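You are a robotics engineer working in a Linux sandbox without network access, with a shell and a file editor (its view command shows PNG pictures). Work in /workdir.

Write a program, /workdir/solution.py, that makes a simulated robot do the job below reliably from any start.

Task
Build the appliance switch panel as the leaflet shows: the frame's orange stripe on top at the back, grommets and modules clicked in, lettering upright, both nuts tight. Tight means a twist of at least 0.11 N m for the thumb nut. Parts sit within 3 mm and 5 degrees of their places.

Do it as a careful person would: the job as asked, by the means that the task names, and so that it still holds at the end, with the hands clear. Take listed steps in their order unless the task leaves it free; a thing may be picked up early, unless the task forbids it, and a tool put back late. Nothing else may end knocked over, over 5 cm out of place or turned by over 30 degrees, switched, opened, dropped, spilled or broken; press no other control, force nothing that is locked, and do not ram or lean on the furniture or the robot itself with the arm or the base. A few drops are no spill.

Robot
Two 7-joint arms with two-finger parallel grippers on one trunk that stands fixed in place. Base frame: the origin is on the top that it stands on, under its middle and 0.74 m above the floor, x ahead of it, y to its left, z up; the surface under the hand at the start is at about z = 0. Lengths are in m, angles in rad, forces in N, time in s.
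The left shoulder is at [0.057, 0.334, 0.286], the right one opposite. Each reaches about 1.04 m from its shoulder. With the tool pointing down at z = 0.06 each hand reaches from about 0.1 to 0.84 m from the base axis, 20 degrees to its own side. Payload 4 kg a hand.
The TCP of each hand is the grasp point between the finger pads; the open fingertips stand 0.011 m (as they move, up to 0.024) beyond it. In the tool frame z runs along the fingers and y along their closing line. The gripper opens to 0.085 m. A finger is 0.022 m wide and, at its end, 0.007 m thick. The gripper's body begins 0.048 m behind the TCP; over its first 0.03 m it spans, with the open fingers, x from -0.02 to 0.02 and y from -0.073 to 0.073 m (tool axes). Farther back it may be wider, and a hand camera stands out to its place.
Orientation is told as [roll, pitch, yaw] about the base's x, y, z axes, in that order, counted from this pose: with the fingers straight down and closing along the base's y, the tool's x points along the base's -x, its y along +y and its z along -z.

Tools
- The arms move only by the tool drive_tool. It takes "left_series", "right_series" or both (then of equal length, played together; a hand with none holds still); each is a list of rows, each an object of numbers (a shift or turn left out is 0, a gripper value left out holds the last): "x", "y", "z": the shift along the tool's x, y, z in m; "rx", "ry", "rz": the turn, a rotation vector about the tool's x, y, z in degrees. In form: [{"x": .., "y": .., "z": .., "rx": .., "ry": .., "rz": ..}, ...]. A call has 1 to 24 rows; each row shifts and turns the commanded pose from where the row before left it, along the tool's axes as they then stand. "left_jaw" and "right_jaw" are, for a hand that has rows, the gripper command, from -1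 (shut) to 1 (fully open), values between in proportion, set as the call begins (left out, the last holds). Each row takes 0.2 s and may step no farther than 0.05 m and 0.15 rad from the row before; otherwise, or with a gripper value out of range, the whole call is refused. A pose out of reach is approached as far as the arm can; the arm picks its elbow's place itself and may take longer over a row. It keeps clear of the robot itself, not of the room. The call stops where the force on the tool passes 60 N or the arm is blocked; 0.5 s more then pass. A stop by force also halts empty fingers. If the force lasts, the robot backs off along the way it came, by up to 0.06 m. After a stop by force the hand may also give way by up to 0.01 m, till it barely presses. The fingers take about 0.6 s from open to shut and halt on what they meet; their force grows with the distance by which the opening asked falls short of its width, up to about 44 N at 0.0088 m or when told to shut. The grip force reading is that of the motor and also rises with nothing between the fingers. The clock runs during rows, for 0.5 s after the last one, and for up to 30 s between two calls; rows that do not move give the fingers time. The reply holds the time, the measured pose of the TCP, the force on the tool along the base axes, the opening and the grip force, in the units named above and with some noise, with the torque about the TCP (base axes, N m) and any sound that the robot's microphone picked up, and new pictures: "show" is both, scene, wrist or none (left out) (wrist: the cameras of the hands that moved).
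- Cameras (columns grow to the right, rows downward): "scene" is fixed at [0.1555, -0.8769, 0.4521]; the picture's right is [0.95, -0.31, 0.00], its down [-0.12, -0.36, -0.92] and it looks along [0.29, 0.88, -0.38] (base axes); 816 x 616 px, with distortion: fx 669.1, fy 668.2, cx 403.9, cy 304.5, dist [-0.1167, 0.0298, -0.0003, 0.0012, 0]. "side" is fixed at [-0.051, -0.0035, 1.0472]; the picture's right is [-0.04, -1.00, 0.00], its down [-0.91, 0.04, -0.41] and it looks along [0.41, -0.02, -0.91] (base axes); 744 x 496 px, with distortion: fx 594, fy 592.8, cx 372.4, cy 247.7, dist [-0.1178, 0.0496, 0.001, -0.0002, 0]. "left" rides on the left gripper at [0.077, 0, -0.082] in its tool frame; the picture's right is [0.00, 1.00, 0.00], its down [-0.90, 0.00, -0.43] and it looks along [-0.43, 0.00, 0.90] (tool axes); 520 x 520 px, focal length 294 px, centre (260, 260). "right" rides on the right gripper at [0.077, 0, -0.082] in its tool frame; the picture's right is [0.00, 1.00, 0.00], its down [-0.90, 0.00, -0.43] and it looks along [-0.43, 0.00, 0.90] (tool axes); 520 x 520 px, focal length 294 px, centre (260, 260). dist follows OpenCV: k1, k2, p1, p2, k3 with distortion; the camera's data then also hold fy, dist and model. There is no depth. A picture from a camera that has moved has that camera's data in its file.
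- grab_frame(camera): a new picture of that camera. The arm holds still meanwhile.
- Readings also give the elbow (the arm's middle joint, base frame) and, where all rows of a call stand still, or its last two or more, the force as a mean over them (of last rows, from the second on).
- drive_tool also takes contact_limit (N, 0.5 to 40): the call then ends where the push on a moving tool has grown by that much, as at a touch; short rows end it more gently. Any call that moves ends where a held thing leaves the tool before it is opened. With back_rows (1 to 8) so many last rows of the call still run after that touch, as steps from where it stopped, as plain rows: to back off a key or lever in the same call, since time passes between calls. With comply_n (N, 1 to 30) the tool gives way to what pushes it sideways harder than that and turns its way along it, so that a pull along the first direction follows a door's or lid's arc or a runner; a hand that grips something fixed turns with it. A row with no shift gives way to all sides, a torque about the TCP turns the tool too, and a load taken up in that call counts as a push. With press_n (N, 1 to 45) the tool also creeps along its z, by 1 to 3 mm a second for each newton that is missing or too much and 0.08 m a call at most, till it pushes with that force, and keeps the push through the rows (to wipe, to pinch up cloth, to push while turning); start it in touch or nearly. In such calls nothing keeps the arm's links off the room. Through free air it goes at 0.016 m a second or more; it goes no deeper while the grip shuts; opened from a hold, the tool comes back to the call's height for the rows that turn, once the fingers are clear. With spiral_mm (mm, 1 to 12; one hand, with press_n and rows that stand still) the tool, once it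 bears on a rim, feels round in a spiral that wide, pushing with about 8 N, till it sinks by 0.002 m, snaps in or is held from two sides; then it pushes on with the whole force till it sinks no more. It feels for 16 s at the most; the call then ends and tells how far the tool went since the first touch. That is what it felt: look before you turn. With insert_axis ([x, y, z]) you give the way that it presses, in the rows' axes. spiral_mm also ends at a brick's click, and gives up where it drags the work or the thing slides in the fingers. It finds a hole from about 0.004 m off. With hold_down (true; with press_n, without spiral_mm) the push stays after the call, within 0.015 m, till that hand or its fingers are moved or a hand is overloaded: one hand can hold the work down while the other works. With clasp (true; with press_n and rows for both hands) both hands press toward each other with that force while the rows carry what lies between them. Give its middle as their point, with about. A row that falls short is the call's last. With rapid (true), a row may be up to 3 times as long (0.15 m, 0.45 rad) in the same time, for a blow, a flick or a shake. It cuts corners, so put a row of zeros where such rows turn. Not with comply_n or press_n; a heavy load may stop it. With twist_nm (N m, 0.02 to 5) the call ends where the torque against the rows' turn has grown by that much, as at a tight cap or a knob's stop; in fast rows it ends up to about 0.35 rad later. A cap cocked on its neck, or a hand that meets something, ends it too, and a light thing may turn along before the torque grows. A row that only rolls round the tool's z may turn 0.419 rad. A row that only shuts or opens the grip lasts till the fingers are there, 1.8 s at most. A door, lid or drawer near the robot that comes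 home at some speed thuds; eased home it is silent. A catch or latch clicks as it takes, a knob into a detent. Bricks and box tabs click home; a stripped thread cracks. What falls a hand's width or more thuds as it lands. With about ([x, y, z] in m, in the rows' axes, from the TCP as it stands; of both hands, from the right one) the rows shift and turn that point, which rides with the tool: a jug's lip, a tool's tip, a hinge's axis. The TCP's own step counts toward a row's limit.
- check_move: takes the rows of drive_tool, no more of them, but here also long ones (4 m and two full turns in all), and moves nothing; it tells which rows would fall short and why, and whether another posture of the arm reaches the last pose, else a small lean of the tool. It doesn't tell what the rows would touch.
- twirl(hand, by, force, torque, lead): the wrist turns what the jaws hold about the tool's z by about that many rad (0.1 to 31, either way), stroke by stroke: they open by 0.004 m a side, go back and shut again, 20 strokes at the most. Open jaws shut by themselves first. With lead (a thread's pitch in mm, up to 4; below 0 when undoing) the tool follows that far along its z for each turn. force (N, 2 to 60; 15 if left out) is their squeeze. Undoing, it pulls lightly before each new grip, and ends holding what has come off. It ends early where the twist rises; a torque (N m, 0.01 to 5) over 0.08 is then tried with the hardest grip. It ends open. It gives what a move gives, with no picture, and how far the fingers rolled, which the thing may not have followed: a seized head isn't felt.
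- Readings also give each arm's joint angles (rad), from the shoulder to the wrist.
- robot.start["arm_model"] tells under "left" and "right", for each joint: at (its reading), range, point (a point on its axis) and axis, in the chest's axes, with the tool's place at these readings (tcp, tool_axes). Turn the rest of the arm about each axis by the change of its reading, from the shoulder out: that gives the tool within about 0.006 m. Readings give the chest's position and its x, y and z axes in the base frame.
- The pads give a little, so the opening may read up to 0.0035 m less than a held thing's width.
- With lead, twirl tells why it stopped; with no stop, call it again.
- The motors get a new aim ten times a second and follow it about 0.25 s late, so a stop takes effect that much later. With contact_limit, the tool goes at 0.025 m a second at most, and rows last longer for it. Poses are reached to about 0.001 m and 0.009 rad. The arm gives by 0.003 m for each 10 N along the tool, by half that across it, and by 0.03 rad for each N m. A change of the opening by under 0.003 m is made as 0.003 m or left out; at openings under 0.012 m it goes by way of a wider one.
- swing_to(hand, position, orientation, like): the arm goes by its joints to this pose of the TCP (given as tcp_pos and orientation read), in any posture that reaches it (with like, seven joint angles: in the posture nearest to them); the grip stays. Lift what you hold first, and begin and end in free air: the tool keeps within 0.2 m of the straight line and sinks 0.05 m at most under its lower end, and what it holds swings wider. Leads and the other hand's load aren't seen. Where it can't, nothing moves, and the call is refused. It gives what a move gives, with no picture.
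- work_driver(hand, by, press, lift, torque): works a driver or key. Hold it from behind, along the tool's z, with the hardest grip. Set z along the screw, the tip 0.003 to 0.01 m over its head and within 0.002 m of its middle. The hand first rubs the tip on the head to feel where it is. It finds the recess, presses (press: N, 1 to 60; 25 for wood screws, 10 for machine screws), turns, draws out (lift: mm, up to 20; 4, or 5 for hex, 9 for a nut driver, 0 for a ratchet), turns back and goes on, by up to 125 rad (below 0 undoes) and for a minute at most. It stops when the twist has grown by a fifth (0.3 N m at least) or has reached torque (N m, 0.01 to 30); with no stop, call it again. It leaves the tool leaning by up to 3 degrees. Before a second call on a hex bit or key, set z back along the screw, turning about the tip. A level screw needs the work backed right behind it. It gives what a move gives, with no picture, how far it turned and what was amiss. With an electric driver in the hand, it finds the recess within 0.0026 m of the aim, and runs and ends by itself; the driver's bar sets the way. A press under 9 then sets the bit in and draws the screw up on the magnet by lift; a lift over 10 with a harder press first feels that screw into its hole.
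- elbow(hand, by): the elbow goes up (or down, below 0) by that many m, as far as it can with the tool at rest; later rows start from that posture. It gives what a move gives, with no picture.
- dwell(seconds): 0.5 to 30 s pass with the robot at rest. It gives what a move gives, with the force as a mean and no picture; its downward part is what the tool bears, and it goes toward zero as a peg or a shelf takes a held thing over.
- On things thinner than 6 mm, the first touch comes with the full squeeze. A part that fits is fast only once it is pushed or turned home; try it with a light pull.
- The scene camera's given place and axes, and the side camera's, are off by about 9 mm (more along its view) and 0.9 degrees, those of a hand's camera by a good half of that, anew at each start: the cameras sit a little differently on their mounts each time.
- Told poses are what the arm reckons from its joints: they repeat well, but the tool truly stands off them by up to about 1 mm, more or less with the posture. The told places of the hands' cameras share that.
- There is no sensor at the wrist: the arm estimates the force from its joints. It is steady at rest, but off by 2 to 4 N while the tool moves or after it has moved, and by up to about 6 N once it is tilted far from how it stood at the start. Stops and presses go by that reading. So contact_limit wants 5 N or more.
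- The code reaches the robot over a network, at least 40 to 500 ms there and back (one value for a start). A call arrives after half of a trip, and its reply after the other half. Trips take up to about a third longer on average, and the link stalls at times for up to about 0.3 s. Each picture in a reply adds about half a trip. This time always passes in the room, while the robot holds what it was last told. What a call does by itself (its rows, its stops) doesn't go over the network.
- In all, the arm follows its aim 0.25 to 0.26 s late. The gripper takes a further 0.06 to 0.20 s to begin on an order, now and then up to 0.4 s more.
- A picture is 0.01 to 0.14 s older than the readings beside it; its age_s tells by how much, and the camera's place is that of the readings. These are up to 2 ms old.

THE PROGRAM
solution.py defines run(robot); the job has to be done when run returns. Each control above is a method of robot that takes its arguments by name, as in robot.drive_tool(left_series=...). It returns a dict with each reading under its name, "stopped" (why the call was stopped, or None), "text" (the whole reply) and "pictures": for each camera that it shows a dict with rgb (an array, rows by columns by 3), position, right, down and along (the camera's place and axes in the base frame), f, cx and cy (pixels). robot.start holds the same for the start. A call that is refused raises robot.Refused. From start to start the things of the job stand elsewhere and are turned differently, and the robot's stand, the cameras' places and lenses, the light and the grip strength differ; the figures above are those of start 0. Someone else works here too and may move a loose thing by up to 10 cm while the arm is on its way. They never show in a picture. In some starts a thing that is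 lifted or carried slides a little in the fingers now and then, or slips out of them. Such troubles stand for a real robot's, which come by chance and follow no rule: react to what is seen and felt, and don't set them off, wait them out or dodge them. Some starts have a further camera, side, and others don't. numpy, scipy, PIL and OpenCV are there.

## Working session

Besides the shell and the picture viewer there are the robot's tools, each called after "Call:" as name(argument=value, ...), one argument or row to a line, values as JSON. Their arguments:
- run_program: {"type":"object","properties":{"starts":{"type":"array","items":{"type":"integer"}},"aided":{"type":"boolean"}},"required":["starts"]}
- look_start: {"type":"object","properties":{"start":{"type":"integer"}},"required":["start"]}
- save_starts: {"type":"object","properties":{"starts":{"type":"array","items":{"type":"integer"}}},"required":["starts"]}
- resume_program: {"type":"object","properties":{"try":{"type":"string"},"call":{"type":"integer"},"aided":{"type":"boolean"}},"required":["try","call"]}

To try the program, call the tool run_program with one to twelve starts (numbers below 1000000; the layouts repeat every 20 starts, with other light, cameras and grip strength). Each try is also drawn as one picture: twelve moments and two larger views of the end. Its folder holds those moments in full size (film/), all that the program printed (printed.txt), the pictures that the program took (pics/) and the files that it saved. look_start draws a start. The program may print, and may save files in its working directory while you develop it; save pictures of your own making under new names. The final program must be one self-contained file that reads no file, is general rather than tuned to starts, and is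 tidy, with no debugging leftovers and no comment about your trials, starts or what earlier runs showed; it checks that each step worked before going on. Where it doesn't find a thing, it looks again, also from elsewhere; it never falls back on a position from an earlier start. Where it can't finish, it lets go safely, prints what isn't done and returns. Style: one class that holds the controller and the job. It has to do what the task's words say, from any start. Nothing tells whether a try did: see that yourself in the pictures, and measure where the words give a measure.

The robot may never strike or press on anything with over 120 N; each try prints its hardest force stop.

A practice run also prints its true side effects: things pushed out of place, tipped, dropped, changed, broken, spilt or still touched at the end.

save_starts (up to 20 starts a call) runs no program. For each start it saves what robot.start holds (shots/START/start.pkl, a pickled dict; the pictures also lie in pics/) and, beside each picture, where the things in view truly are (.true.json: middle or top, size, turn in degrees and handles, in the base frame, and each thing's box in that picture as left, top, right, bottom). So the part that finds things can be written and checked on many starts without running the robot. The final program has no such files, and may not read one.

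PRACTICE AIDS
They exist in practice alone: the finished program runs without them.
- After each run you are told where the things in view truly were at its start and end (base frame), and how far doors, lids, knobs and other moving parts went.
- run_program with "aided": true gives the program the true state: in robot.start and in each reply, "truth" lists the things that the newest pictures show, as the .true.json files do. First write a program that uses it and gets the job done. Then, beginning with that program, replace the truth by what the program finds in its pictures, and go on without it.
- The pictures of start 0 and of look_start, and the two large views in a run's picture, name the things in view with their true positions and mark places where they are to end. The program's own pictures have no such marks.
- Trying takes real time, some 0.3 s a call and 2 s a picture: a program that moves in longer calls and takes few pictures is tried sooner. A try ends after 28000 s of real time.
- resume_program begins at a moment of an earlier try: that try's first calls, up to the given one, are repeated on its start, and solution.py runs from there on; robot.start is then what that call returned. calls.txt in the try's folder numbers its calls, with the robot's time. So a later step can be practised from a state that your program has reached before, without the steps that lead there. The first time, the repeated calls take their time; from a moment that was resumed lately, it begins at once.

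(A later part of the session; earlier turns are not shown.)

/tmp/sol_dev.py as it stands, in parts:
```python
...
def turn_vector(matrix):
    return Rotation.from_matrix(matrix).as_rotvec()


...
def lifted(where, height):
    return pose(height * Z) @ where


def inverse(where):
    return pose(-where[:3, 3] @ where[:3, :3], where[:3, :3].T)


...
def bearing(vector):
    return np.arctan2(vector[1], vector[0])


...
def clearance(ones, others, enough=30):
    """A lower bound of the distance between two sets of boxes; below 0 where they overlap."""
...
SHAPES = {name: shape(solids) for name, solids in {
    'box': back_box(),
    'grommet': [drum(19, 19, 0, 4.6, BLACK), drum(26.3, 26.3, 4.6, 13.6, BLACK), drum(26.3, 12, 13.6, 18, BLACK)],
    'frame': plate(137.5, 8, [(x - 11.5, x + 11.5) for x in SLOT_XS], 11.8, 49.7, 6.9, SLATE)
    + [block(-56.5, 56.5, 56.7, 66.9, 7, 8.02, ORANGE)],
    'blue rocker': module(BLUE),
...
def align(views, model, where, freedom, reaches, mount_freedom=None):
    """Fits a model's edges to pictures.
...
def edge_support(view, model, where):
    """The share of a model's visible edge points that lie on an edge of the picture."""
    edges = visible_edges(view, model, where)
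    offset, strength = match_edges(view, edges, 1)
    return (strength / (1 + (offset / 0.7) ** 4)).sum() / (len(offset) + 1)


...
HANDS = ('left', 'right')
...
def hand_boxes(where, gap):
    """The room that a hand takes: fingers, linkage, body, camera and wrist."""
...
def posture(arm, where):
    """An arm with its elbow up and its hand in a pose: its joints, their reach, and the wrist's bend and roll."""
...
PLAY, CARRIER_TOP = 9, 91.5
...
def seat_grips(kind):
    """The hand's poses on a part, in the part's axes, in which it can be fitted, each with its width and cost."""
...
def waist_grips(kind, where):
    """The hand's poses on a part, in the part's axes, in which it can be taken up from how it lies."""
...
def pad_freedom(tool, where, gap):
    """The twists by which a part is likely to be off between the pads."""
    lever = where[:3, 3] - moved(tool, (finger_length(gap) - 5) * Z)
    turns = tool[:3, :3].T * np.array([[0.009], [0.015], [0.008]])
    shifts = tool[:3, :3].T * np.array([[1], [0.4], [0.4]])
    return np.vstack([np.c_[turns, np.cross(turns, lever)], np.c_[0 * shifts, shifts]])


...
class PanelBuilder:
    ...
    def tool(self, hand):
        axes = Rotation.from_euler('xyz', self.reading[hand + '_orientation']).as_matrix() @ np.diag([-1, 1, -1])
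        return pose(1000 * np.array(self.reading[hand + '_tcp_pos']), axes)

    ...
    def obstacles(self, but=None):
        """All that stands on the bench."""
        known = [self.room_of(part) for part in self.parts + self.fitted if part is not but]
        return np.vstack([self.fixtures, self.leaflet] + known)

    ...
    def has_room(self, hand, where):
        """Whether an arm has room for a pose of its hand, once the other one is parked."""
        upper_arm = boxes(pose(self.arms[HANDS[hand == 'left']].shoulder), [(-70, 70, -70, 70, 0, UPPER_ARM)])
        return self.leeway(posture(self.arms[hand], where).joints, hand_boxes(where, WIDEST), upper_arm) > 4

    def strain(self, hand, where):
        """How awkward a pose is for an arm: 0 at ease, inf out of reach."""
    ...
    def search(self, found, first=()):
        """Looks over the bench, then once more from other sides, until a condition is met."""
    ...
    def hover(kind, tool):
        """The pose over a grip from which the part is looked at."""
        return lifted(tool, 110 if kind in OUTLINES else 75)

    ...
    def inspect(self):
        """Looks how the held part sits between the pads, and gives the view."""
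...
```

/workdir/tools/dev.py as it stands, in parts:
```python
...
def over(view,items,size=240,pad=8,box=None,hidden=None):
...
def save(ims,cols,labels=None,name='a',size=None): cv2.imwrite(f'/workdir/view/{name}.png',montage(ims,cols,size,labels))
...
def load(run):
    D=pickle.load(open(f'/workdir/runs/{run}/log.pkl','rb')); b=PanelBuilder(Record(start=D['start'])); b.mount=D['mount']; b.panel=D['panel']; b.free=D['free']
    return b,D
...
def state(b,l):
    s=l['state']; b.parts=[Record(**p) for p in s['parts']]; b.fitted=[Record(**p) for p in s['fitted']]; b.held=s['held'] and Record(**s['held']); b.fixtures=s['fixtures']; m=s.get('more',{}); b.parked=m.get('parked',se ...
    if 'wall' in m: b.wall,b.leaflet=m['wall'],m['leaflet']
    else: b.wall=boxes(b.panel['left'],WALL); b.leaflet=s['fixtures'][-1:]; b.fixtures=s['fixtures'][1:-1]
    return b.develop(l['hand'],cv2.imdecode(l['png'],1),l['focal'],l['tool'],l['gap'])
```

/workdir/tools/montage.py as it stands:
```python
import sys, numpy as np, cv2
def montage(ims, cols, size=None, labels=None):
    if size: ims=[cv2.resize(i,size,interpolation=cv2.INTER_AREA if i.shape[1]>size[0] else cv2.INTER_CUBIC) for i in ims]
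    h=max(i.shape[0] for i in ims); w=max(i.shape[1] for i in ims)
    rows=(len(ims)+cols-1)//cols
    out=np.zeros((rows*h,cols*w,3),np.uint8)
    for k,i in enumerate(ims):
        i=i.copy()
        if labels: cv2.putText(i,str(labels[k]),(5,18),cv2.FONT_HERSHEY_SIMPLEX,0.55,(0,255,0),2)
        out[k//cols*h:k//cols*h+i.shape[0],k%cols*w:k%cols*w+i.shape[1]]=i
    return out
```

```bash
cd /workdir; grep -n -B14 -A10 "slipped" runs/018_start5/dbg.txt | cut -c1-170 | tail -40; grep -n -B6 -A6 "shut on nothing" runs/018_start4/dbg.txt runs/018_start10/dbg.txt | cut -c1-200
```

```text
92- 789   SEATED [-0.9  0.1  1.2] [-0.1  0.1 -0.4] #56
93- 789 PLAN fuse module fuse module@[260 184]^0.1 left STAGE cost 14.0 lean 20
94- 820   picked gap 42.2 moved 1.1 #57
95- 825   inhand [-0.2 -0.1 -0. ] [ 0.1  0.7 -0.3] e0.75 #58
96- 832   set down fuse module@[430 160]^1.0
97- 832 PLAN fuse module fuse module@[430 160]^1.0 left direct cost 0.0 lean 0
98- 845   picked gap 34.0 moved 0.6 #59
99- 846   stop in cross stopped in row 4 (left hand): the held thing left the tool; the commanded pose is now the measured one
100:Trying again, since the fuse module slipped out of the fingers.
101- 850   recovered fuse module [425.2 152.  157.5] 0 ['fuse module@[331 237]^0.1', 'fuse module@[426 216]^0.1']
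102- 850 PLAN fuse module fuse module@[426 216]^0.1 left STAGE cost 10.0 lean 30
103- 868   picked gap 42.2 moved 0.5 #61
104- 874   inhand [0.4 0.1 0.3] [-0.   0.3  0. ] e0.83 #62
105- 880   set down fuse module@[430 160]^1.0
106- 880 PLAN fuse module fuse module@[430 160]^1.0 left direct cost 0.0 lean 0
107- 895   picked gap 34.0 moved 0.3 #63
108- 905   inhand [-0.6 -0.1 -3.2] [-0.1 -1.9 -0. ] e0.67 #64
109- 907   inhand [ 0.  0. -0.] [ 0.  -0.1 -0. ] e0.72 #65
110- 907   seat [ 0.5 -0.  -0. ] [0.  0.  0.1]
--
173-1179   lower rise 16.1 [-0.8 -0.5]  stopped in row 1 (right hand):
174-1181   press {} rise -0.7 [-0.4  0.5]  None
175-1184   SEATED [0.3 0.6 0.4] [-0.3 -0.   0.2] #89
176-1184 PLAN red carrier red carrier@[112 -41]^1.0 left direct cost 0.7 lean 1
177-1219   picked gap 24.1 moved 0.4 #90
178-1225   inhand [ 0.3  0.  -0.3] [-0.  0. -0.] e0.81 #91
179-1225   seat [-0.3 -1.1  0. ] [-0.  -0.  -0.2]
180-1232   lower rise 0.8 [-0.6  0. ]  None
181-1234   press {} rise 0.8 [-0.5 -0.2]  None
182-1238   SEATED [-0.5 -0.1  1.6] [ 0.2  1.1 -0.1] #92
183-1238 PLAN cover cover@[ 388 -233]^1.0 left direct cost 0.0 lean 7
184-1253   picked gap 25.9 moved 3.4 #93
185-1261   inhand [-0.2 -0.2  0.7] [-0.6  0.5  0.1] e0.71 #94
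186-1261   seat [ 0.2 -0.4  0. ] [-0. -0.  0.]
187:Trying again, since the cover slipped out of the fingers.
188-1267   stop in  stopped in row 1 (left hand): the held thing left the tool; the commanded pose is now the measured one
189-1346   swing off left [ 0.3  0.1 -0.6  2.1 -0.1  0.8  0.8] [ 0.9  0.   0.   2.2 -0.2  0.8  0.7] [ 0.5  0.  -0.4  2.2 -0.1  0.8  0.7]
190-1543   recovered cover [264.6 -39.4 117.4] 1 []
191-Stopped, since no cover was found. Not fitted: cover, nut, nut
192-1799 END fitted 15 pics 129 real 1977 cpu 128
runs/018_start4/dbg.txt-227-1495   inhand [ 0.9 -0.  -0. ] [0.  0.2 0. ] e0.78 #124
runs/018_start4/dbg.txt-228-1495   seat [ 0.   0.2 -0. ] [ 0. -0.  0.]
runs/018_start4/dbg.txt-229-1503   lower rise 4.6 [-0.1  0.5]  stopped in row 1 (right hand):
runs/018_start4/dbg.txt-230-     twirl 3.002 2 None z 108.9 None
runs/018_start4/dbg.txt-231-     twirl 12.008 5 None z 107.6 None
runs/018_start4/dbg.txt-232-     twirl 12.008 6 None z 108.0 None
runs/018_start4/dbg.txt:233:     twirl 10.838 5 the grip shut on nothing z 112.7 None
runs/018_start4/dbg.txt:234:1690   stop in  the grip shut on nothing
runs/018_start4/dbg.txt-235-     twirl 0.035 2 the twist at the wrist rose to the torque asked for z 107.4 None
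runs/018_start4/dbg.txt-236-1710   SEATED [ 0.5  0.1 -1.5] [ 0.3 -0.3 -0. ] #125
runs/018_start4/dbg.txt-237-1713   SEATED [ 0.1  0.2 -0.8] [ 0.6 -0.2 -0. ] #126
runs/018_start4/dbg.txt-238-1713 PLAN nut nut@[527  94]^1.0 right direct cost 0.0 lean 0
runs/018_start4/dbg.txt-239-1727   picked gap 14.4 moved 0.2 #127
runs/018_start4/dbg.txt-240-1733   inhand [ 1.3 -0.  -0. ] [0. 0. 0.] e0.76 #128
--
runs/018_start10/dbg.txt-143-1109   inhand [ 0.1  0.1 -0.1] [-0.   0.4 -0. ] e0.91 #77
runs/018_start10/dbg.txt-144-1109   seat [-0.3 -0.3 -0. ] [ 0.  -0.  -0.1]
runs/018_start10/dbg.txt-145-1115   lower rise 4.4 [ 0.2 -0. ]  stopped in row 1 (right hand):
runs/018_start10/dbg.txt-146-     twirl 3.002 2 None z 108.2 None
runs/018_start10/dbg.txt-147-     twirl 12.008 6 None z 107.2 None
runs/018_start10/dbg.txt-148-     twirl 12.008 5 None z 107.3 None
runs/018_start10/dbg.txt:149:     twirl 10.489 5 the grip shut on nothing z 113.3 None
runs/018_start10/dbg.txt:150:1319   stop in  the grip shut on nothing
runs/018_start10/dbg.txt-151-     twirl 0.384 2 the twist at the wrist rose to the torque asked for z 108.0 None
runs/018_start10/dbg.txt-152-1339   SEATED [-0.2 -0.4 -0.2] [ 0.3 -0.3 -0. ] #78
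runs/018_start10/dbg.txt-153-1342   SEATED [ 0.1 -0.3 -0.2] [ 0.2 -0.5 -0. ] #79
runs/018_start10/dbg.txt-154-The panel is built.
runs/018_start10/dbg.txt-155-1352 END fitted 18 pics 80 real 1769 cpu 101
```

```bash
cd /workdir; export OMP_NUM_THREADS=1; cat > /tmp/a.py <<'E'
exec(open('/workdir/tools/dev.py').read())
b,D=load('018_start4')
ims=[]
for n in (18,19,20,21,22,25,31,32):
    l=D['log'][n]; v=state(b,l)
    if b.held:
        nx=D['log'][n+1]['state']['held']
        ims.append(over(v,[],300,box=(260,330,130)))
    else:
        p=min([p for p in b.parts if p.kind=='grommet'],key=lambda p:np.linalg.norm(p.where[:3,3]-v.tool[:3,3]))
        ims.append(over(v,[('grommet',p.where)],300,pad=20))
save(ims,4,size=(300,300))
E
python3 /tmp/a.py
```

```text
(no output)
```

View /workdir/view/a.png

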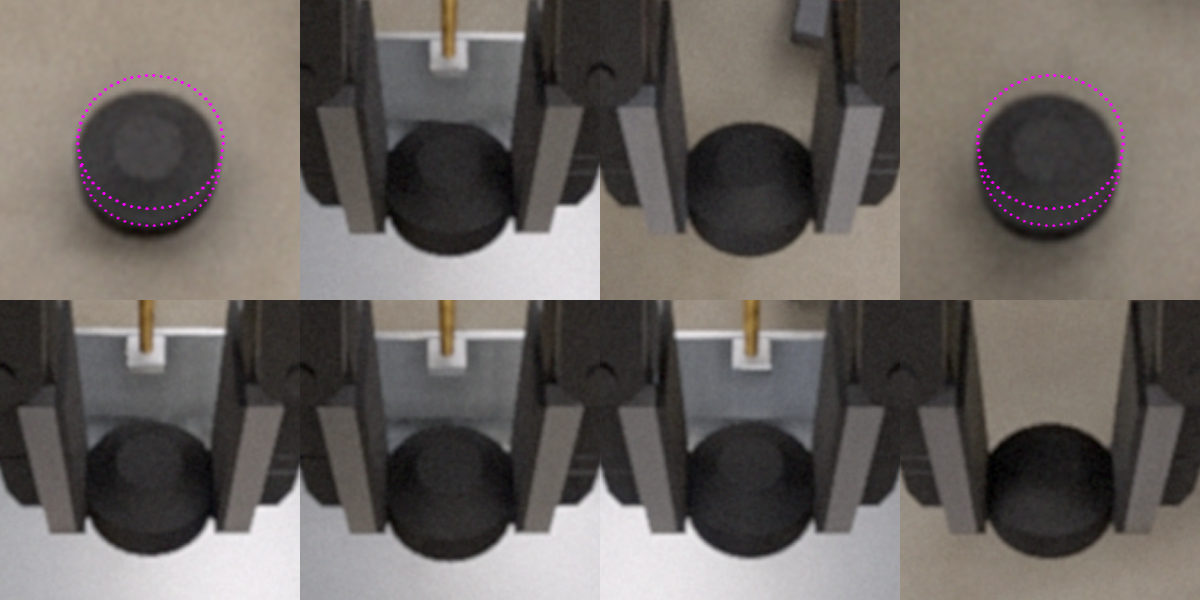

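```bash
cd /workdir; export OMP_NUM_THREADS=1; cat > /tmp/a.py <<'E'
exec(open('/workdir/tools/dev.py').read())
b,D=load('018_start4')
ims=[]
for n in (19,22,25,28):
    l=D['log'][n]; v=state(b,l); part=b.held
    model, where = SHAPES[part.kind], v.tool @ inverse(part.grip)
    firm = pad_freedom(v.tool, where, part.width)
    best = align([v], model, where, firm, (3, 2, 1.5, 1, 1))
    nx=D['log'][n+1]['state']; 
    b.photo=lambda h:v
    b.inspect(); w2=part.where
    print(n, edge_support(v,model,best), edge_support(v,model,w2), (inverse(where)@best)[:3,3], np.degrees(turn_vector((inverse(where)@best)[:3,:3])), (inverse(where)@w2)[:3,3])
    ims+= [over(v,[],300,box=(260,345,80)),over(v,[('grommet',best)],300,box=(260,345,80)),over(v,[('grommet',w2)],300,box=(260,345,80))]
save(ims,6,size=(300,300))
E
python3 /tmp/a.py
```

```text
19 0.6182410617901626 0.7352793524805243 [-0.52 -0.02 -0.12] [-0.07 -0.07 -0.  ] [-3.46 -0.18  0.51]
22 0.5999104163485993 0.7323625699753763 [-0.65 -0.12 -0.12] [-0.06 -0.03 -0.  ] [-3.76 -0.18  0.57]
25 0.6262294801608681 0.737461181991933 [ 0.32 -0.1  -0.29] [-0.04 -0.03  0.  ] [-1.05 -0.13 -1.74]
28 0.507391704491264 0.7699029445278723 [-0.2   0.05 -0.28] [ 0.01 -0.43 -0.  ] [-2.93 -0.05  0.22]
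```

View /workdir/view/a.png

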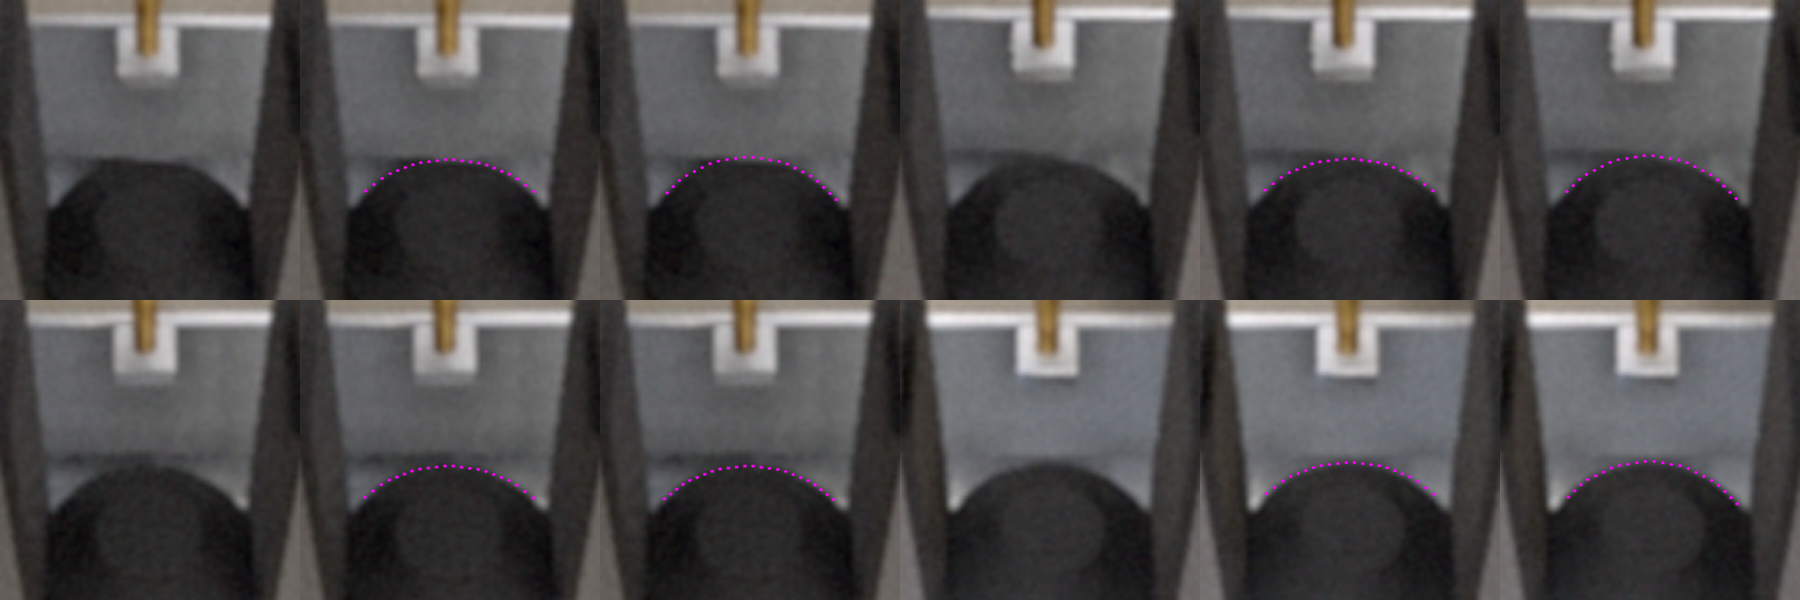

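```bash
cd /workdir; export OMP_NUM_THREADS=1; sed -i 's/box=(260,345,80)/box=(260,318,80)/g; s/for n in (19,22,25,28)/for n in (22,28)/; s/save(ims,6,size=(300,300))/save(ims,3,size=(400,400))/; s/,300,box/,400,box/g' /tmp/a.py; python3 /tmp/a.py
```

```text
22 0.5999104163485993 0.7323625699753763 [-0.65 -0.12 -0.12] [-0.06 -0.03 -0.  ] [-3.76 -0.18  0.57]
28 0.507391704491264 0.7699029445278723 [-0.2   0.05 -0.28] [ 0.01 -0.43 -0.  ] [-2.93 -0.05  0.22]
```

View /workdir/view/a.png

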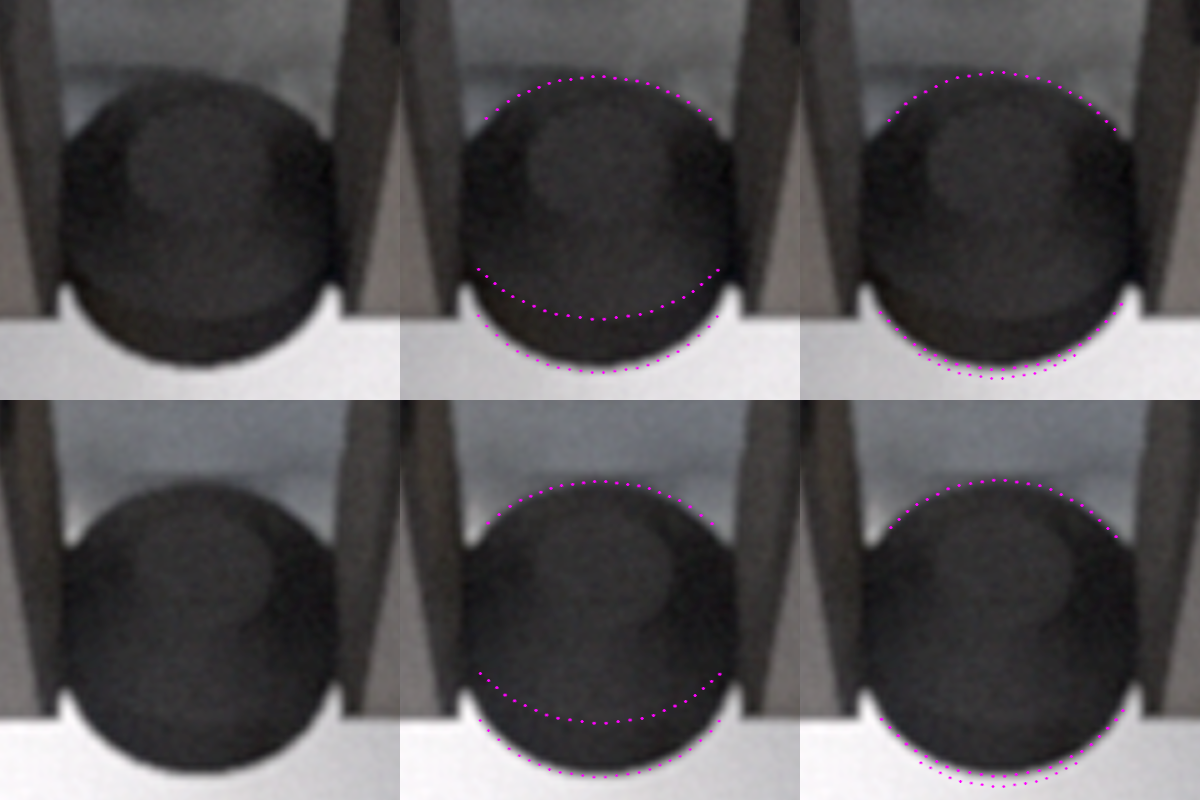

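```bash
cd /workdir; cat > /tmp/a.py <<'E'
import glob,re
for f in sorted(glob.glob('runs/01[2-8]_*/dbg.txt')):
    kind=None
    for l in open(f):
        m=re.search(r'PLAN .*? (\w+ ?\w*)@.*(direct|STAGE)',l)
        if m: kind=m.group(1)[-12:]+' '+m.group(2)
        m=re.search(r'inhand \[(.*?)\] \[(.*?)\] e(\S+)',l)
        if m:
            a=[float(x) for x in m.group(1).split()]; r=[float(x) for x in m.group(2).split()]
            if (max(map(abs,a))>2 or max(map(abs,r))>2.5) and not ('grommet' in kind and r[1]>20): print(f[5:17],kind,a,r,m.group(3))
E
python3 /tmp/a.py; grep -h -B3 -A1 "slipped" runs/01[2-8]_*/dbg.txt | grep -E "stop in|slipped" | cut -c1-110 | sort | uniq -c | sort -rn | head -30
```

```text
014_start2/d blue rocker STAGE [-3.6, 0.0, -5.0] [0.1, 3.8, -0.2] 0.71
014_start2/d green rocker STAGE [-9.5, -0.0, -0.4] [0.1, 11.7, -0.5] 0.83
014_start2/d fuse module STAGE [-6.2, -0.1, 4.2] [-0.4, 22.3, 0.8] 0.68
014_start3/d fuse module STAGE [2.5, -0.2, 2.2] [-0.1, -1.5, 0.2] 0.74
014_start4/d green rocker STAGE [-14.7, -0.1, -0.3] [-0.4, 11.6, 0.5] 0.74
014_start9/d blue rocker STAGE [-1.5, 0.2, -3.5] [0.2, 3.3, -0.1] 0.76
014_start9/d fuse module direct [-0.5, 0.1, -5.4] [0.3, -2.6, 0.0] 0.68
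014_start9/d fuse module STAGE [1.6, 0.2, 0.8] [0.9, -4.3, -0.5] 0.81
014_start9/d fuse module direct [-0.3, -0.2, -2.9] [0.1, 1.7, 0.1] 0.73
016_start2/d grommet direct [1.6, 0.7, 2.4] [-0.2, 16.1, 0.0] 0.78
016_start2/d grommet direct [-4.0, -0.0, 3.1] [0.0, -11.6, -0.0] 0.79
016_start4/d grommet direct [2.4, 0.0, 3.8] [0.0, 12.8, 0.0] 0.80
016_start6/d grommet direct [1.7, 0.4, 4.1] [-0.1, 13.9, 0.0] 0.71
018_start2/d ellow rocker STAGE [-9.8, 0.0, -3.0] [0.2, 12.6, -0.6] 0.83
018_start2/d green rocker STAGE [-11.4, 0.2, -0.0] [0.0, 13.2, -0.7] 0.83
018_start2/d black rocker direct [0.3, -0.2, -4.4] [-0.1, -2.1, -0.1] 0.58
018_start2/d fuse module STAGE [-0.8, -0.2, 0.1] [-0.2, 3.0, -0.0] 0.76
018_start2/d fuse module direct [0.0, 0.1, -3.8] [0.1, -2.0, -0.1] 0.78
018_start2/d fuse module direct [-2.2, -0.5, 0.3] [-0.9, 3.7, -0.3] 0.74
018_start2/d fuse module direct [-1.5, -0.2, 0.7] [-0.5, 3.7, 0.0] 0.78
018_start2/d fuse module direct [-2.1, -0.3, 0.7] [-0.5, 3.8, 0.0] 0.79
018_start2/d fuse module direct [-2.3, -0.7, 0.6] [-1.1, 3.8, -0.5] 0.77
018_start2/d fuse module direct [-2.6, -0.3, -0.1] [-0.7, 4.0, -0.2] 0.77
018_start2/d fuse module direct [-1.5, -0.2, 0.0] [-0.3, 2.6, -0.2] 0.80
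018_start4/d grommet direct [-0.7, -0.0, -1.4] [0.0, 2.9, 0.0] 0.89
018_start4/d green rocker STAGE [-5.3, 0.2, 7.4] [0.0, 14.6, -0.1] 0.63
018_start4/d fuse module direct [-2.3, -0.1, -6.0] [-0.4, 3.9, -0.1] 0.68
018_start5/d green rocker STAGE [-1.3, -0.0, -2.4] [0.4, -0.3, -0.4] 0.62
018_start5/d fuse module direct [-0.6, -0.1, -3.2] [-0.1, -1.9, -0.0] 0.67
018_start5/d rown carrier direct [-1.3, 0.1, -2.2] [0.2, 0.5, 0.1] 0.85
018_start5/d rown carrier direct [-1.2, -0.0, -5.6] [0.1, -0.8, -0.2] 0.80
018_start5/d rown carrier direct [-1.8, -0.1, -2.4] [-0.3, 1.2, -0.1] 0.81
018_start6/d rown carrier direct [-0.9, 0.2, -2.3] [-0.1, -0.7, -0.2] 0.82
018_start8/d fuse module direct [0.2, -0.3, -2.1] [-0.1, -0.5, 0.2] 0.79
018_start8/d fuse module direct [-0.0, -0.1, -2.1] [0.1, 0.0, 0.1] 0.77
018_start8/d red carrier direct [0.3, -0.0, -2.3] [-0.1, -0.7, -0.1] 0.89
018_start9/d rown carrier direct [-1.0, -0.1, -4.8] [0.1, -0.4, 0.1] 0.63
018_start9/d rown carrier STAGE [-0.4, -0.1, -2.5] [0.8, 0.3, 0.1] 0.66
      3 Trying again, since the fuse module slipped out of the fingers.
      2 Trying again, since the grommet slipped out of the fingers.
      1 the red carrier slipped out of the fingers; trying again
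      1 the green rocker slipped out of the fingers; trying again
      1 Trying again, since the yellow rocker slipped out of the fingers.
      1 Trying again, since the nut slipped out of the fingers.
      1 Trying again, since the cover slipped out of the fingers.
      1 1267   stop in  stopped in row 1 (left hand): the held thing left the tool; the commanded pose is now the meas
      1 1132   stop in cross stopped in row 5 (right hand): the held thing left the tool; the commanded pose is now th
      1  982   stop in  stopped in row 2 (right hand): the held thing left the tool; the commanded pose is now the mea
      1  966   stop in  stopped in row 11 (right hand): the held thing left the tool; the commanded pose is now the me
      1  858   stop in swing stopped (right hand): the held thing left the tool; the commanded pose is now the measure
      1  846   stop in cross stopped in row 4 (left hand): the held thing left the tool; the commanded pose is now the
      1  802   stop in cross stopped in row 11 (left hand): the held thing left the tool; the commanded pose is now th
      1  694   stop in cross stopped in row 5 (right hand): the held thing left the tool; the commanded pose is now th
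      1  451   stop in  stopped in row 7 (right hand): the held thing left the tool; the commanded pose is now the mea
      1  406   stop in cross stopped in row 16 (right hand): the held thing left the tool; the commanded pose is now t
```

```bash
cd /workdir; cat > /tmp/a.py <<'E'
import glob,re,collections
# for each insertion: kind, lower rise, press rises, snap, seen dz
for f in sorted(glob.glob('runs/01[4-8]_*/dbg.txt')):
    kind=None;seq=[]
    for l in open(f):
        m=re.search(r'PLAN (\w+ ?\w*?) (\w+ ?\w*)@',l)
        if m: kind=l.split('PLAN ')[1].split('@')[0]; seq=[]
        m=re.search(r'(lower|press).*rise (\S+)',l)
        if m: seq.append(m.group(1)[0]+m.group(2)+('S' if 'snap' in l else ''))
        m=re.search(r'SEATED \[(.*?)\]',l)
        if m and kind and ('grommet' in kind or (('rocker' in kind or 'module' in kind) and not seq[-1].endswith('S'))): print(f[5:17],kind[:10],seq,m.group(1),'NOT' in l)
E
python3 /tmp/a.py
```

```text
014_start11/ grommet gr ['l3.5', 'p-1.5S'] -0.9 -0.1 -1.2 False
014_start11/ grommet gr ['l3.3', 'p-1.9S'] -0.6  0.1 -1.2 False
014_start14/ grommet gr ['l3.3', 'p-0.4S'] -0.8 -0.1 -1.4 False
014_start14/ grommet gr ['l0.2S'] -0.7 -0.2 -0.9 False
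014_start2/d grommet gr ['l-0.3S'] -1.   0.1 -2.2 False
014_start2/d grommet gr ['l1.3', 'p-0.3S'] -1.  -0.1 -1.4 False
014_start3/d grommet gr ['l0.7S'] -0.6 -0.1 -1.4 False
014_start3/d grommet gr ['l0.7S'] -0.7 -0.1 -1.7 False
014_start4/d grommet gr ['l2.7', 'p-3.0S'] -1.  -0.  -2.8 False
014_start4/d grommet gr ['l2.7', 'p-2.9S'] -0.8 -0.1 -2.7 False
014_start9/d grommet gr ['l1.7', 'p0.4S'] -1.  -0.  -1.6 False
014_start9/d grommet gr ['l3.0', 'p-0.6S'] -0.9 -0.  -1.7 False
016_start2/d grommet gr ['l1.3', 'p-0.0S'] -1.1  0.1 -2.  False
016_start5/d grommet gr ['l1.0', 'p-0.3S']  0.5  0.3 -0.9 False
016_start8/d grommet gr ['l0.5', 'p-2.2S'] -0.8 -0.  -1.2 False
016_start8/d grommet gr ['l3.4', 'p-1.4S'] -0.8  0.  -1.4 False
016_start9/d grommet gr ['l1.6', 'p0.1S'] -0.4  0.  -1.6 False
018_start10/ grommet gr ['l0.8', 'p-0.5S'] -0.8  0.2 -0.9 False
018_start10/ grommet gr ['l1.2', 'p-1.6S'] -1.1  0.2 -2.1 False
018_start12/ grommet gr ['l1.0', 'p-1.7S'] -0.6 -0.2 -1.1 False
018_start12/ grommet gr ['l1.5', 'p0.0S'] -0.5  0.3 -1.3 False
018_start2/d grommet gr ['l1.6', 'p0.3S'] -0.9 -0.1 -2.1 False
018_start2/d grommet gr ['l1.2', 'p-2.2S'] -0.7 -0.4 -1.9 False
018_start4/d grommet gr ['l1.2', 'p-3.5S'] -1.  -0.  -2.6 False
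018_start4/d grommet gr ['l0.5', 'p-0.9S'] -0.7  0.1 -1.7 False
018_start5/d grommet gr ['l1.5', 'p0.2S']  0.6  0.2 -0.6 False
018_start5/d grommet gr ['l1.5', 'p-0.1S'] -0.5  0.1 -0.8 False
018_start6/d grommet gr ['l1.6', 'p-0.7S'] -0.7  0.2 -1.4 False
018_start6/d grommet gr ['l0.9', 'p-0.2S'] -0.2  0.1 -0.9 False
018_start8/d grommet gr ['l1.6', 'p-2.1S'] -1.   0.  -1.3 False
018_start8/d grommet gr ['l1.4', 'p-0.2S'] -0.6  0.  -1.2 False
018_start9/d grommet gr ['l1.0', 'p-0.4S'] -0.7 -0.2 -1.4 False
018_start9/d grommet gr ['l3.6', 'p-2.5', 'p-2.6'] -0.8 -0.2  0.6 False
```

```bash
cd /workdir; export OMP_NUM_THREADS=1; cat > /tmp/a.py <<'E'
exec(open('/workdir/tools/dev.py').read())
for run in ('018_start10','018_start4','018_start6'):
    b,D=load(run)
    print(run)
    for i,(name,tag,k,r) in enumerate(D['calls']):
        if name=='check_move': continue
        F=max(np.linalg.norm(r[h+'_contact_force']) for h in HANDS)
        if name=='twirl' and run!='018_start4' or (r['stopped'] and 'force' in r['stopped'] and tag!='lower'):
            h=k.get('hand','')
            print(i,name,tag,'%.0f'%r['time'],'F %.0f'%F,r['stopped'],r.get('fingers rolled'), h and (np.array(r[h+'_tcp_pos'])*1000, r[h+'_gripper_width'], r[h+'_wrist_torque']))
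E
python3 /tmp/a.py | cut -c1-230; ls runs/018_start10; tail -5 runs/018_start10/printed.txt
```

```text
018_start10
249 drive_tool press 418 F 3 stopped in row 6 (left hand): the force on the tool passed its limit at 60 N (the readings are from after the stop); the commanded pose is now the measured one None 
366 drive_tool set_down 580 F 3 stopped in row 1 (left hand): the force on the tool changed by as much as was asked; the commanded pose now lies on the row's line, as far along as the tool got None 
583 twirl  888 F 3 None 3.002 (array([365.2, -29.3, 108.1]), 0.0237, [-0.28, -0.08, 0.05])
588 twirl  949 F 2 None 12.008 (array([364.9, -29.1, 107.3]), 0.0224, [-0.11, 0.13, 0.07])
593 twirl  1010 F 3 None 12.008 (array([364.9, -29.1, 106.2]), 0.0224, [-0.31, -0.03, 0.04])
597 twirl  1067 F 3 the twist at the wrist rose to the torque asked for 10.577 (array([365.3, -29.4, 107.8]), 0.0221, [-0.24, 0.07, 0.03])
600 twirl  1080 F 2 the twist at the wrist rose to the torque asked for 0.035 (array([365. , -29.5, 107.8]), 0.0221, [-0.3, -0.06, 0.13])
629 twirl  1124 F 3 None 3.002 (array([ 365.3, -150.5,  108.2]), 0.0224, [-0.39, -0.21, 0.1])
634 twirl  1186 F 2 None 12.008 (array([ 365.6, -150.9,  107.2]), 0.0224, [-0.11, -0.05, 0.13])
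637 twirl  1236 F 2 None 12.008 (array([ 365.5, -150.3,  107.3]), 0.0224, [-0.28, -0.05, 0.06])
642 twirl  1319 F 3 the grip shut on nothing 10.489 (array([ 365.4, -150.5,  113.3]), 0.0, [-0.3, -0.02, 0.1])
645 twirl  1334 F 2 the twist at the wrist rose to the torque asked for 0.384 (array([ 365.1, -150.6,  108. ]), 0.0231, [-0.31, -0.14, 0.04])
018_start4
109 drive_tool set_down 219 F 3 stopped in row 1 (right hand): the force on the tool changed by as much as was asked; the commanded pose now lies on the row's line, as far along as the tool got None 
182 drive_tool set_down 327 F 2 stopped in row 1 (right hand): the force on the tool changed by as much as was asked; the commanded pose now lies on the row's line, as far along as the tool got None 
223 drive_tool set_down 387 F 2 stopped in row 1 (right hand): the force on the tool changed by as much as was asked; the commanded pose now lies on the row's line, as far along as the tool got None 
244 drive_tool set_down 418 F 2 stopped in row 1 (right hand): the force on the tool changed by as much as was asked; the commanded pose now lies on the row's line, as far along as the tool got None 
283 drive_tool set_down 474 F 2 stopped in row 1 (right hand): the force on the tool changed by as much as was asked; the commanded pose now lies on the row's line, as far along as the tool got None 
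304 drive_tool set_down 504 F 2 stopped in row 1 (right hand): the force on the tool changed by as much as was asked; the commanded pose now lies on the row's line, as far along as the tool got None 
325 drive_tool set_down 535 F 2 stopped in row 1 (right hand): the force on the tool changed by as much as was asked; the commanded pose now lies on the row's line, as far along as the tool got None 
344 drive_tool set_down 563 F 2 stopped in row 1 (right hand): the force on the tool changed by as much as was asked; the commanded pose now lies on the row's line, as far along as the tool got None 
365 drive_tool set_down 594 F 2 stopped in row 1 (right hand): the force on the tool changed by as much as was asked; the commanded pose now lies on the row's line, as far along as the tool got None 
586 drive_tool set_down 948 F 1 stopped in row 1 (left hand): the force on the tool changed by as much as was asked; the commanded pose now lies on the row's line, as far along as the tool got None 
018_start6
692 twirl  1028 F 2 None 3.002 (array([365.6,  20.7, 108.5]), 0.0225, [-0.03, -0.32, -0.04])
697 twirl  1089 F 3 None 12.008 (array([365.3,  20.5, 106. ]), 0.0243, [0.28, -0.19, 0.01])
702 twirl  1149 F 1 None 12.008 (array([365.4,  20.9, 105.1]), 0.024, [0.01, 0.04, 0.14])
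707 twirl  1213 F 2 the twist at the wrist rose to the torque asked for 10.385 (array([365.5,  20.6, 103.9]), 0.0237, [-0.04, -0.11, 0.06])
710 twirl  1226 F 3 the twist at the wrist rose to the torque asked for 0.035 (array([365.2,  20.5, 107. ]), 0.0225, [0.01, -0.11, 0.05])
738 twirl  1274 F 3 None 3.002 (array([ 365.2, -100.4,  108. ]), 0.024, [0.32, -0.08, 0.12])
743 twirl  1335 F 1 None 12.008 (array([ 365.2, -100.3,  105.9]), 0.0237, [0.11, -0.02, 0.12])
748 twirl  1395 F 2 None 12.008 (array([ 365.2, -100.2,  104.1]), 0.0228, [-0.01, -0.05, 0.13])
753 twirl  1454 F 3 the twist at the wrist rose to the torque asked for 10.908 (array([ 365.7, -100.9,  104.4]), 0.0228, [0.1, 0.14, 0.12])
756 twirl  1468 F 2 the twist at the wrist rose to the torque asked for 0.017 (array([ 365.4, -100.3,  107.5]), 0.0225, [-0.2, 0.05, 0.09])
calls.txt
dbg.txt
film
film.png
log.pkl
pics
printed.txt
solution.py
fitted 18
```

```bash
cd /workdir; export OMP_NUM_THREADS=1; tail -22 runs/018_start9/dbg.txt | cut -c1-170; cat > /tmp/a.py <<'E'
exec(open('/workdir/tools/dev.py').read())
b,D=load('018_start9')
v=state(b,D['log'][-1]); s=D['state']; b.parts=[Record(**p) for p in s['parts']]
b.reading=[c for c in D['calls'] if c[0]=='drive_tool'][-1][3]
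for p in b.parts:
    print(p.kind,p.where[:3,3],p.where[2,:3])
p=[p for p in b.parts if p.kind=='red carrier'][0]
print(b.arms['left'].shoulder, b.panel['left'][:3,3], np.degrees(bearing(b.panel['left'][:3,0])))
for grip,width,cost in list(seat_grips(p.kind))+list(waist_grips(p.kind,p.where)):
    tool=p.where@grip
    for hand in HANDS:
        a=posture(b.arms[hand],tool); hv=b.hover(p.kind,tool); a2=posture(b.arms[hand],hv)
        s=b.strain(hand,tool)+b.strain(hand,hv)
        room=b.obstacles(p)
        cl=min(clearance(hand_boxes(lifted(tool,h),width+PLAY),room,8) for h in (0,25,50,75))
        if cl>-3: print(hand,width,tool[:3,2],tool[:2,0],'reach %.0f %.0f bend %.2f roll %.2f %.2f strain %.1f'%(a.reach,a2.reach,a.bend,a.roll,a2.roll,s),b.has_room(hand,tool),b.has_room(hand,hv),'cl %.1f'%cl)
E
python3 /tmp/a.py
```

```text
1067   seat [ 0.4 -0.4 -0. ] [-0.   0.   0.2]
1074   lower rise 17.4 [ 0.5 -0. ]  stopped in row 1 (right hand):
1077   inhand [-0.2 -0.1 -0.2] [-0.1  0.1 -0.1] e0.83 #79
1077   seat [ 0.6 -0.5  0. ] [-0.  -0.   0.2]
1084   lower rise 17.3 [0.1 0.9]  stopped in row 1 (right hand):
1089   stop in press stopped in row 6 (right hand): it sank and bears again, or is held from two sides; the commanded pose is now t
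1089   press {'spiral_mm': 3} rise -0.0 [ 0.6 -0. ]  stopped in row 6 (right hand): it sank and bears again, or i
1091   press {} rise -0.0 [0.8 0.4]  None
1094   SEATED [ 0.3 -0.4  2.7] [0.4 1.5 0.3] #80
1094 PLAN brown carrier brown carrier@[215  33]^1.0 right STAGE cost 39.8 lean 0
1108   picked gap 11.9 moved 1.0 #81
1111   inhand [-0.4 -0.1 -2.5] [0.8 0.3 0.1] e0.66 #82
1118   set down brown carrier@[255 160]^1.0
1118 PLAN brown carrier brown carrier@[255 160]^1.0 right direct cost 0.0 lean 0
1135   picked gap 24.1 moved 0.8 #83
1139   inhand [-0.9 -0.1  0.3] [-0.  -0.5  0. ] e0.62 #84
1139   seat [ 0.8 -0.4 -0. ] [-0.   0.   0.3]
1147   lower rise -0.0 [-0.6  0. ]  None
1149   press {} rise -0.1 [-0.6  0.1]  None
1153   SEATED [-0.9 -0.5  0.7] [ 0.3 -1.6 -0.4] #85
Stopped, since no hand can take the red carrier. Not fitted: red carrier, cover, nut, nut
1162 END fitted 14 pics 86 real 1480 cpu 126
nut [395.78  28.05  -0.  ] [0.   0.01 1.  ]
nut [447.27   5.03  -0.03] [-0.  0.  1.]
red carrier [-75.37  90.87  -0.08] [-0.01  0.    1.  ]
cover [ 564.54 -142.21   11.93] [0.03 0.01 1.  ]
[ 59.9 330.  285.9] [285.83 -52.98   0.82] -45.23383972628963
left 24 [-0.01 -0.01 -1.  ] [0.19 0.98] reach 279 306 bend 0.24 roll 2.81 2.81 strain 3.3 False False cl 8.0
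right 24 [-0.01 -0.01 -1.  ] [0.19 0.98] reach 451 468 bend 0.62 roll 0.48 0.48 strain 0.0 False False cl 8.0
left 12 [ 0.83 -0.17 -0.54] [ 0.53 -0.09] reach 455 446 bend 1.22 roll -2.99 -2.92 strain inf True True cl 7.4
right 12 [ 0.83 -0.17 -0.54] [ 0.53 -0.09] reach 631 625 bend 1.67 roll 2.67 2.61 strain 0.3 False False cl 7.4
left 24 [-0.  0. -1.] [0.19 0.98] reach 280 305 bend 0.22 roll 2.84 2.83 strain 3.5 False False cl 4.0
right 24 [-0.  0. -1.] [0.19 0.98] reach 446 462 bend 0.58 roll 0.49 0.49 strain 0.0 False False cl 4.0
left 24 [-0.  0. -1.] [0.19 0.98] reach 276 301 bend 0.21 roll 2.83 2.82 strain 3.6 False False cl 8.0
right 24 [-0.  0. -1.] [0.19 0.98] reach 450 466 bend 0.59 roll 0.49 0.49 strain 0.0 False False cl 8.0
left 24 [-0.  0. -1.] [0.19 0.98] reach 285 309 bend 0.23 roll 2.84 2.83 strain 3.4 False False cl 4.0
right 24 [-0.  0. -1.] [0.19 0.98] reach 441 457 bend 0.57 roll 0.50 0.50 strain 0.0 False False cl 4.0
left 24 [-0.  0. -1.] [0.19 0.98] reach 281 307 bend 0.24 roll 2.84 2.83 strain 3.3 False False cl 8.0
right 24 [-0.  0. -1.] [0.19 0.98] reach 446 463 bend 0.59 roll 0.49 0.49 strain 0.0 False False cl 8.0
left 24 [-0.07 -0.34 -0.94] [0.18 0.92] reach 176 206 bend 0.54 roll -0.21 1.09 strain inf True True cl 8.0
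right 24 [-0.07 -0.34 -0.94] [0.18 0.92] reach 544 555 bend 1.09 roll 0.30 0.33 strain 0.0 False False cl 8.0
left 24 [-0.1  -0.49 -0.87] [0.16 0.85] reach 131 159 bend 1.14 roll -0.50 0.07 strain inf True True cl 5.4
right 24 [-0.1  -0.49 -0.87] [0.16 0.85] reach 590 597 bend 1.34 roll 0.28 0.30 strain 0.0 False False cl 5.4
left 24 [-0.07 -0.34 -0.94] [-0.18 -0.92] reach 176 206 bend 0.54 roll 2.93 -2.05 strain inf True True cl 8.0
right 24 [-0.07 -0.34 -0.94] [-0.18 -0.92] reach 544 555 bend 1.09 roll -2.84 -2.81 strain 1.8 False False cl 8.0
```

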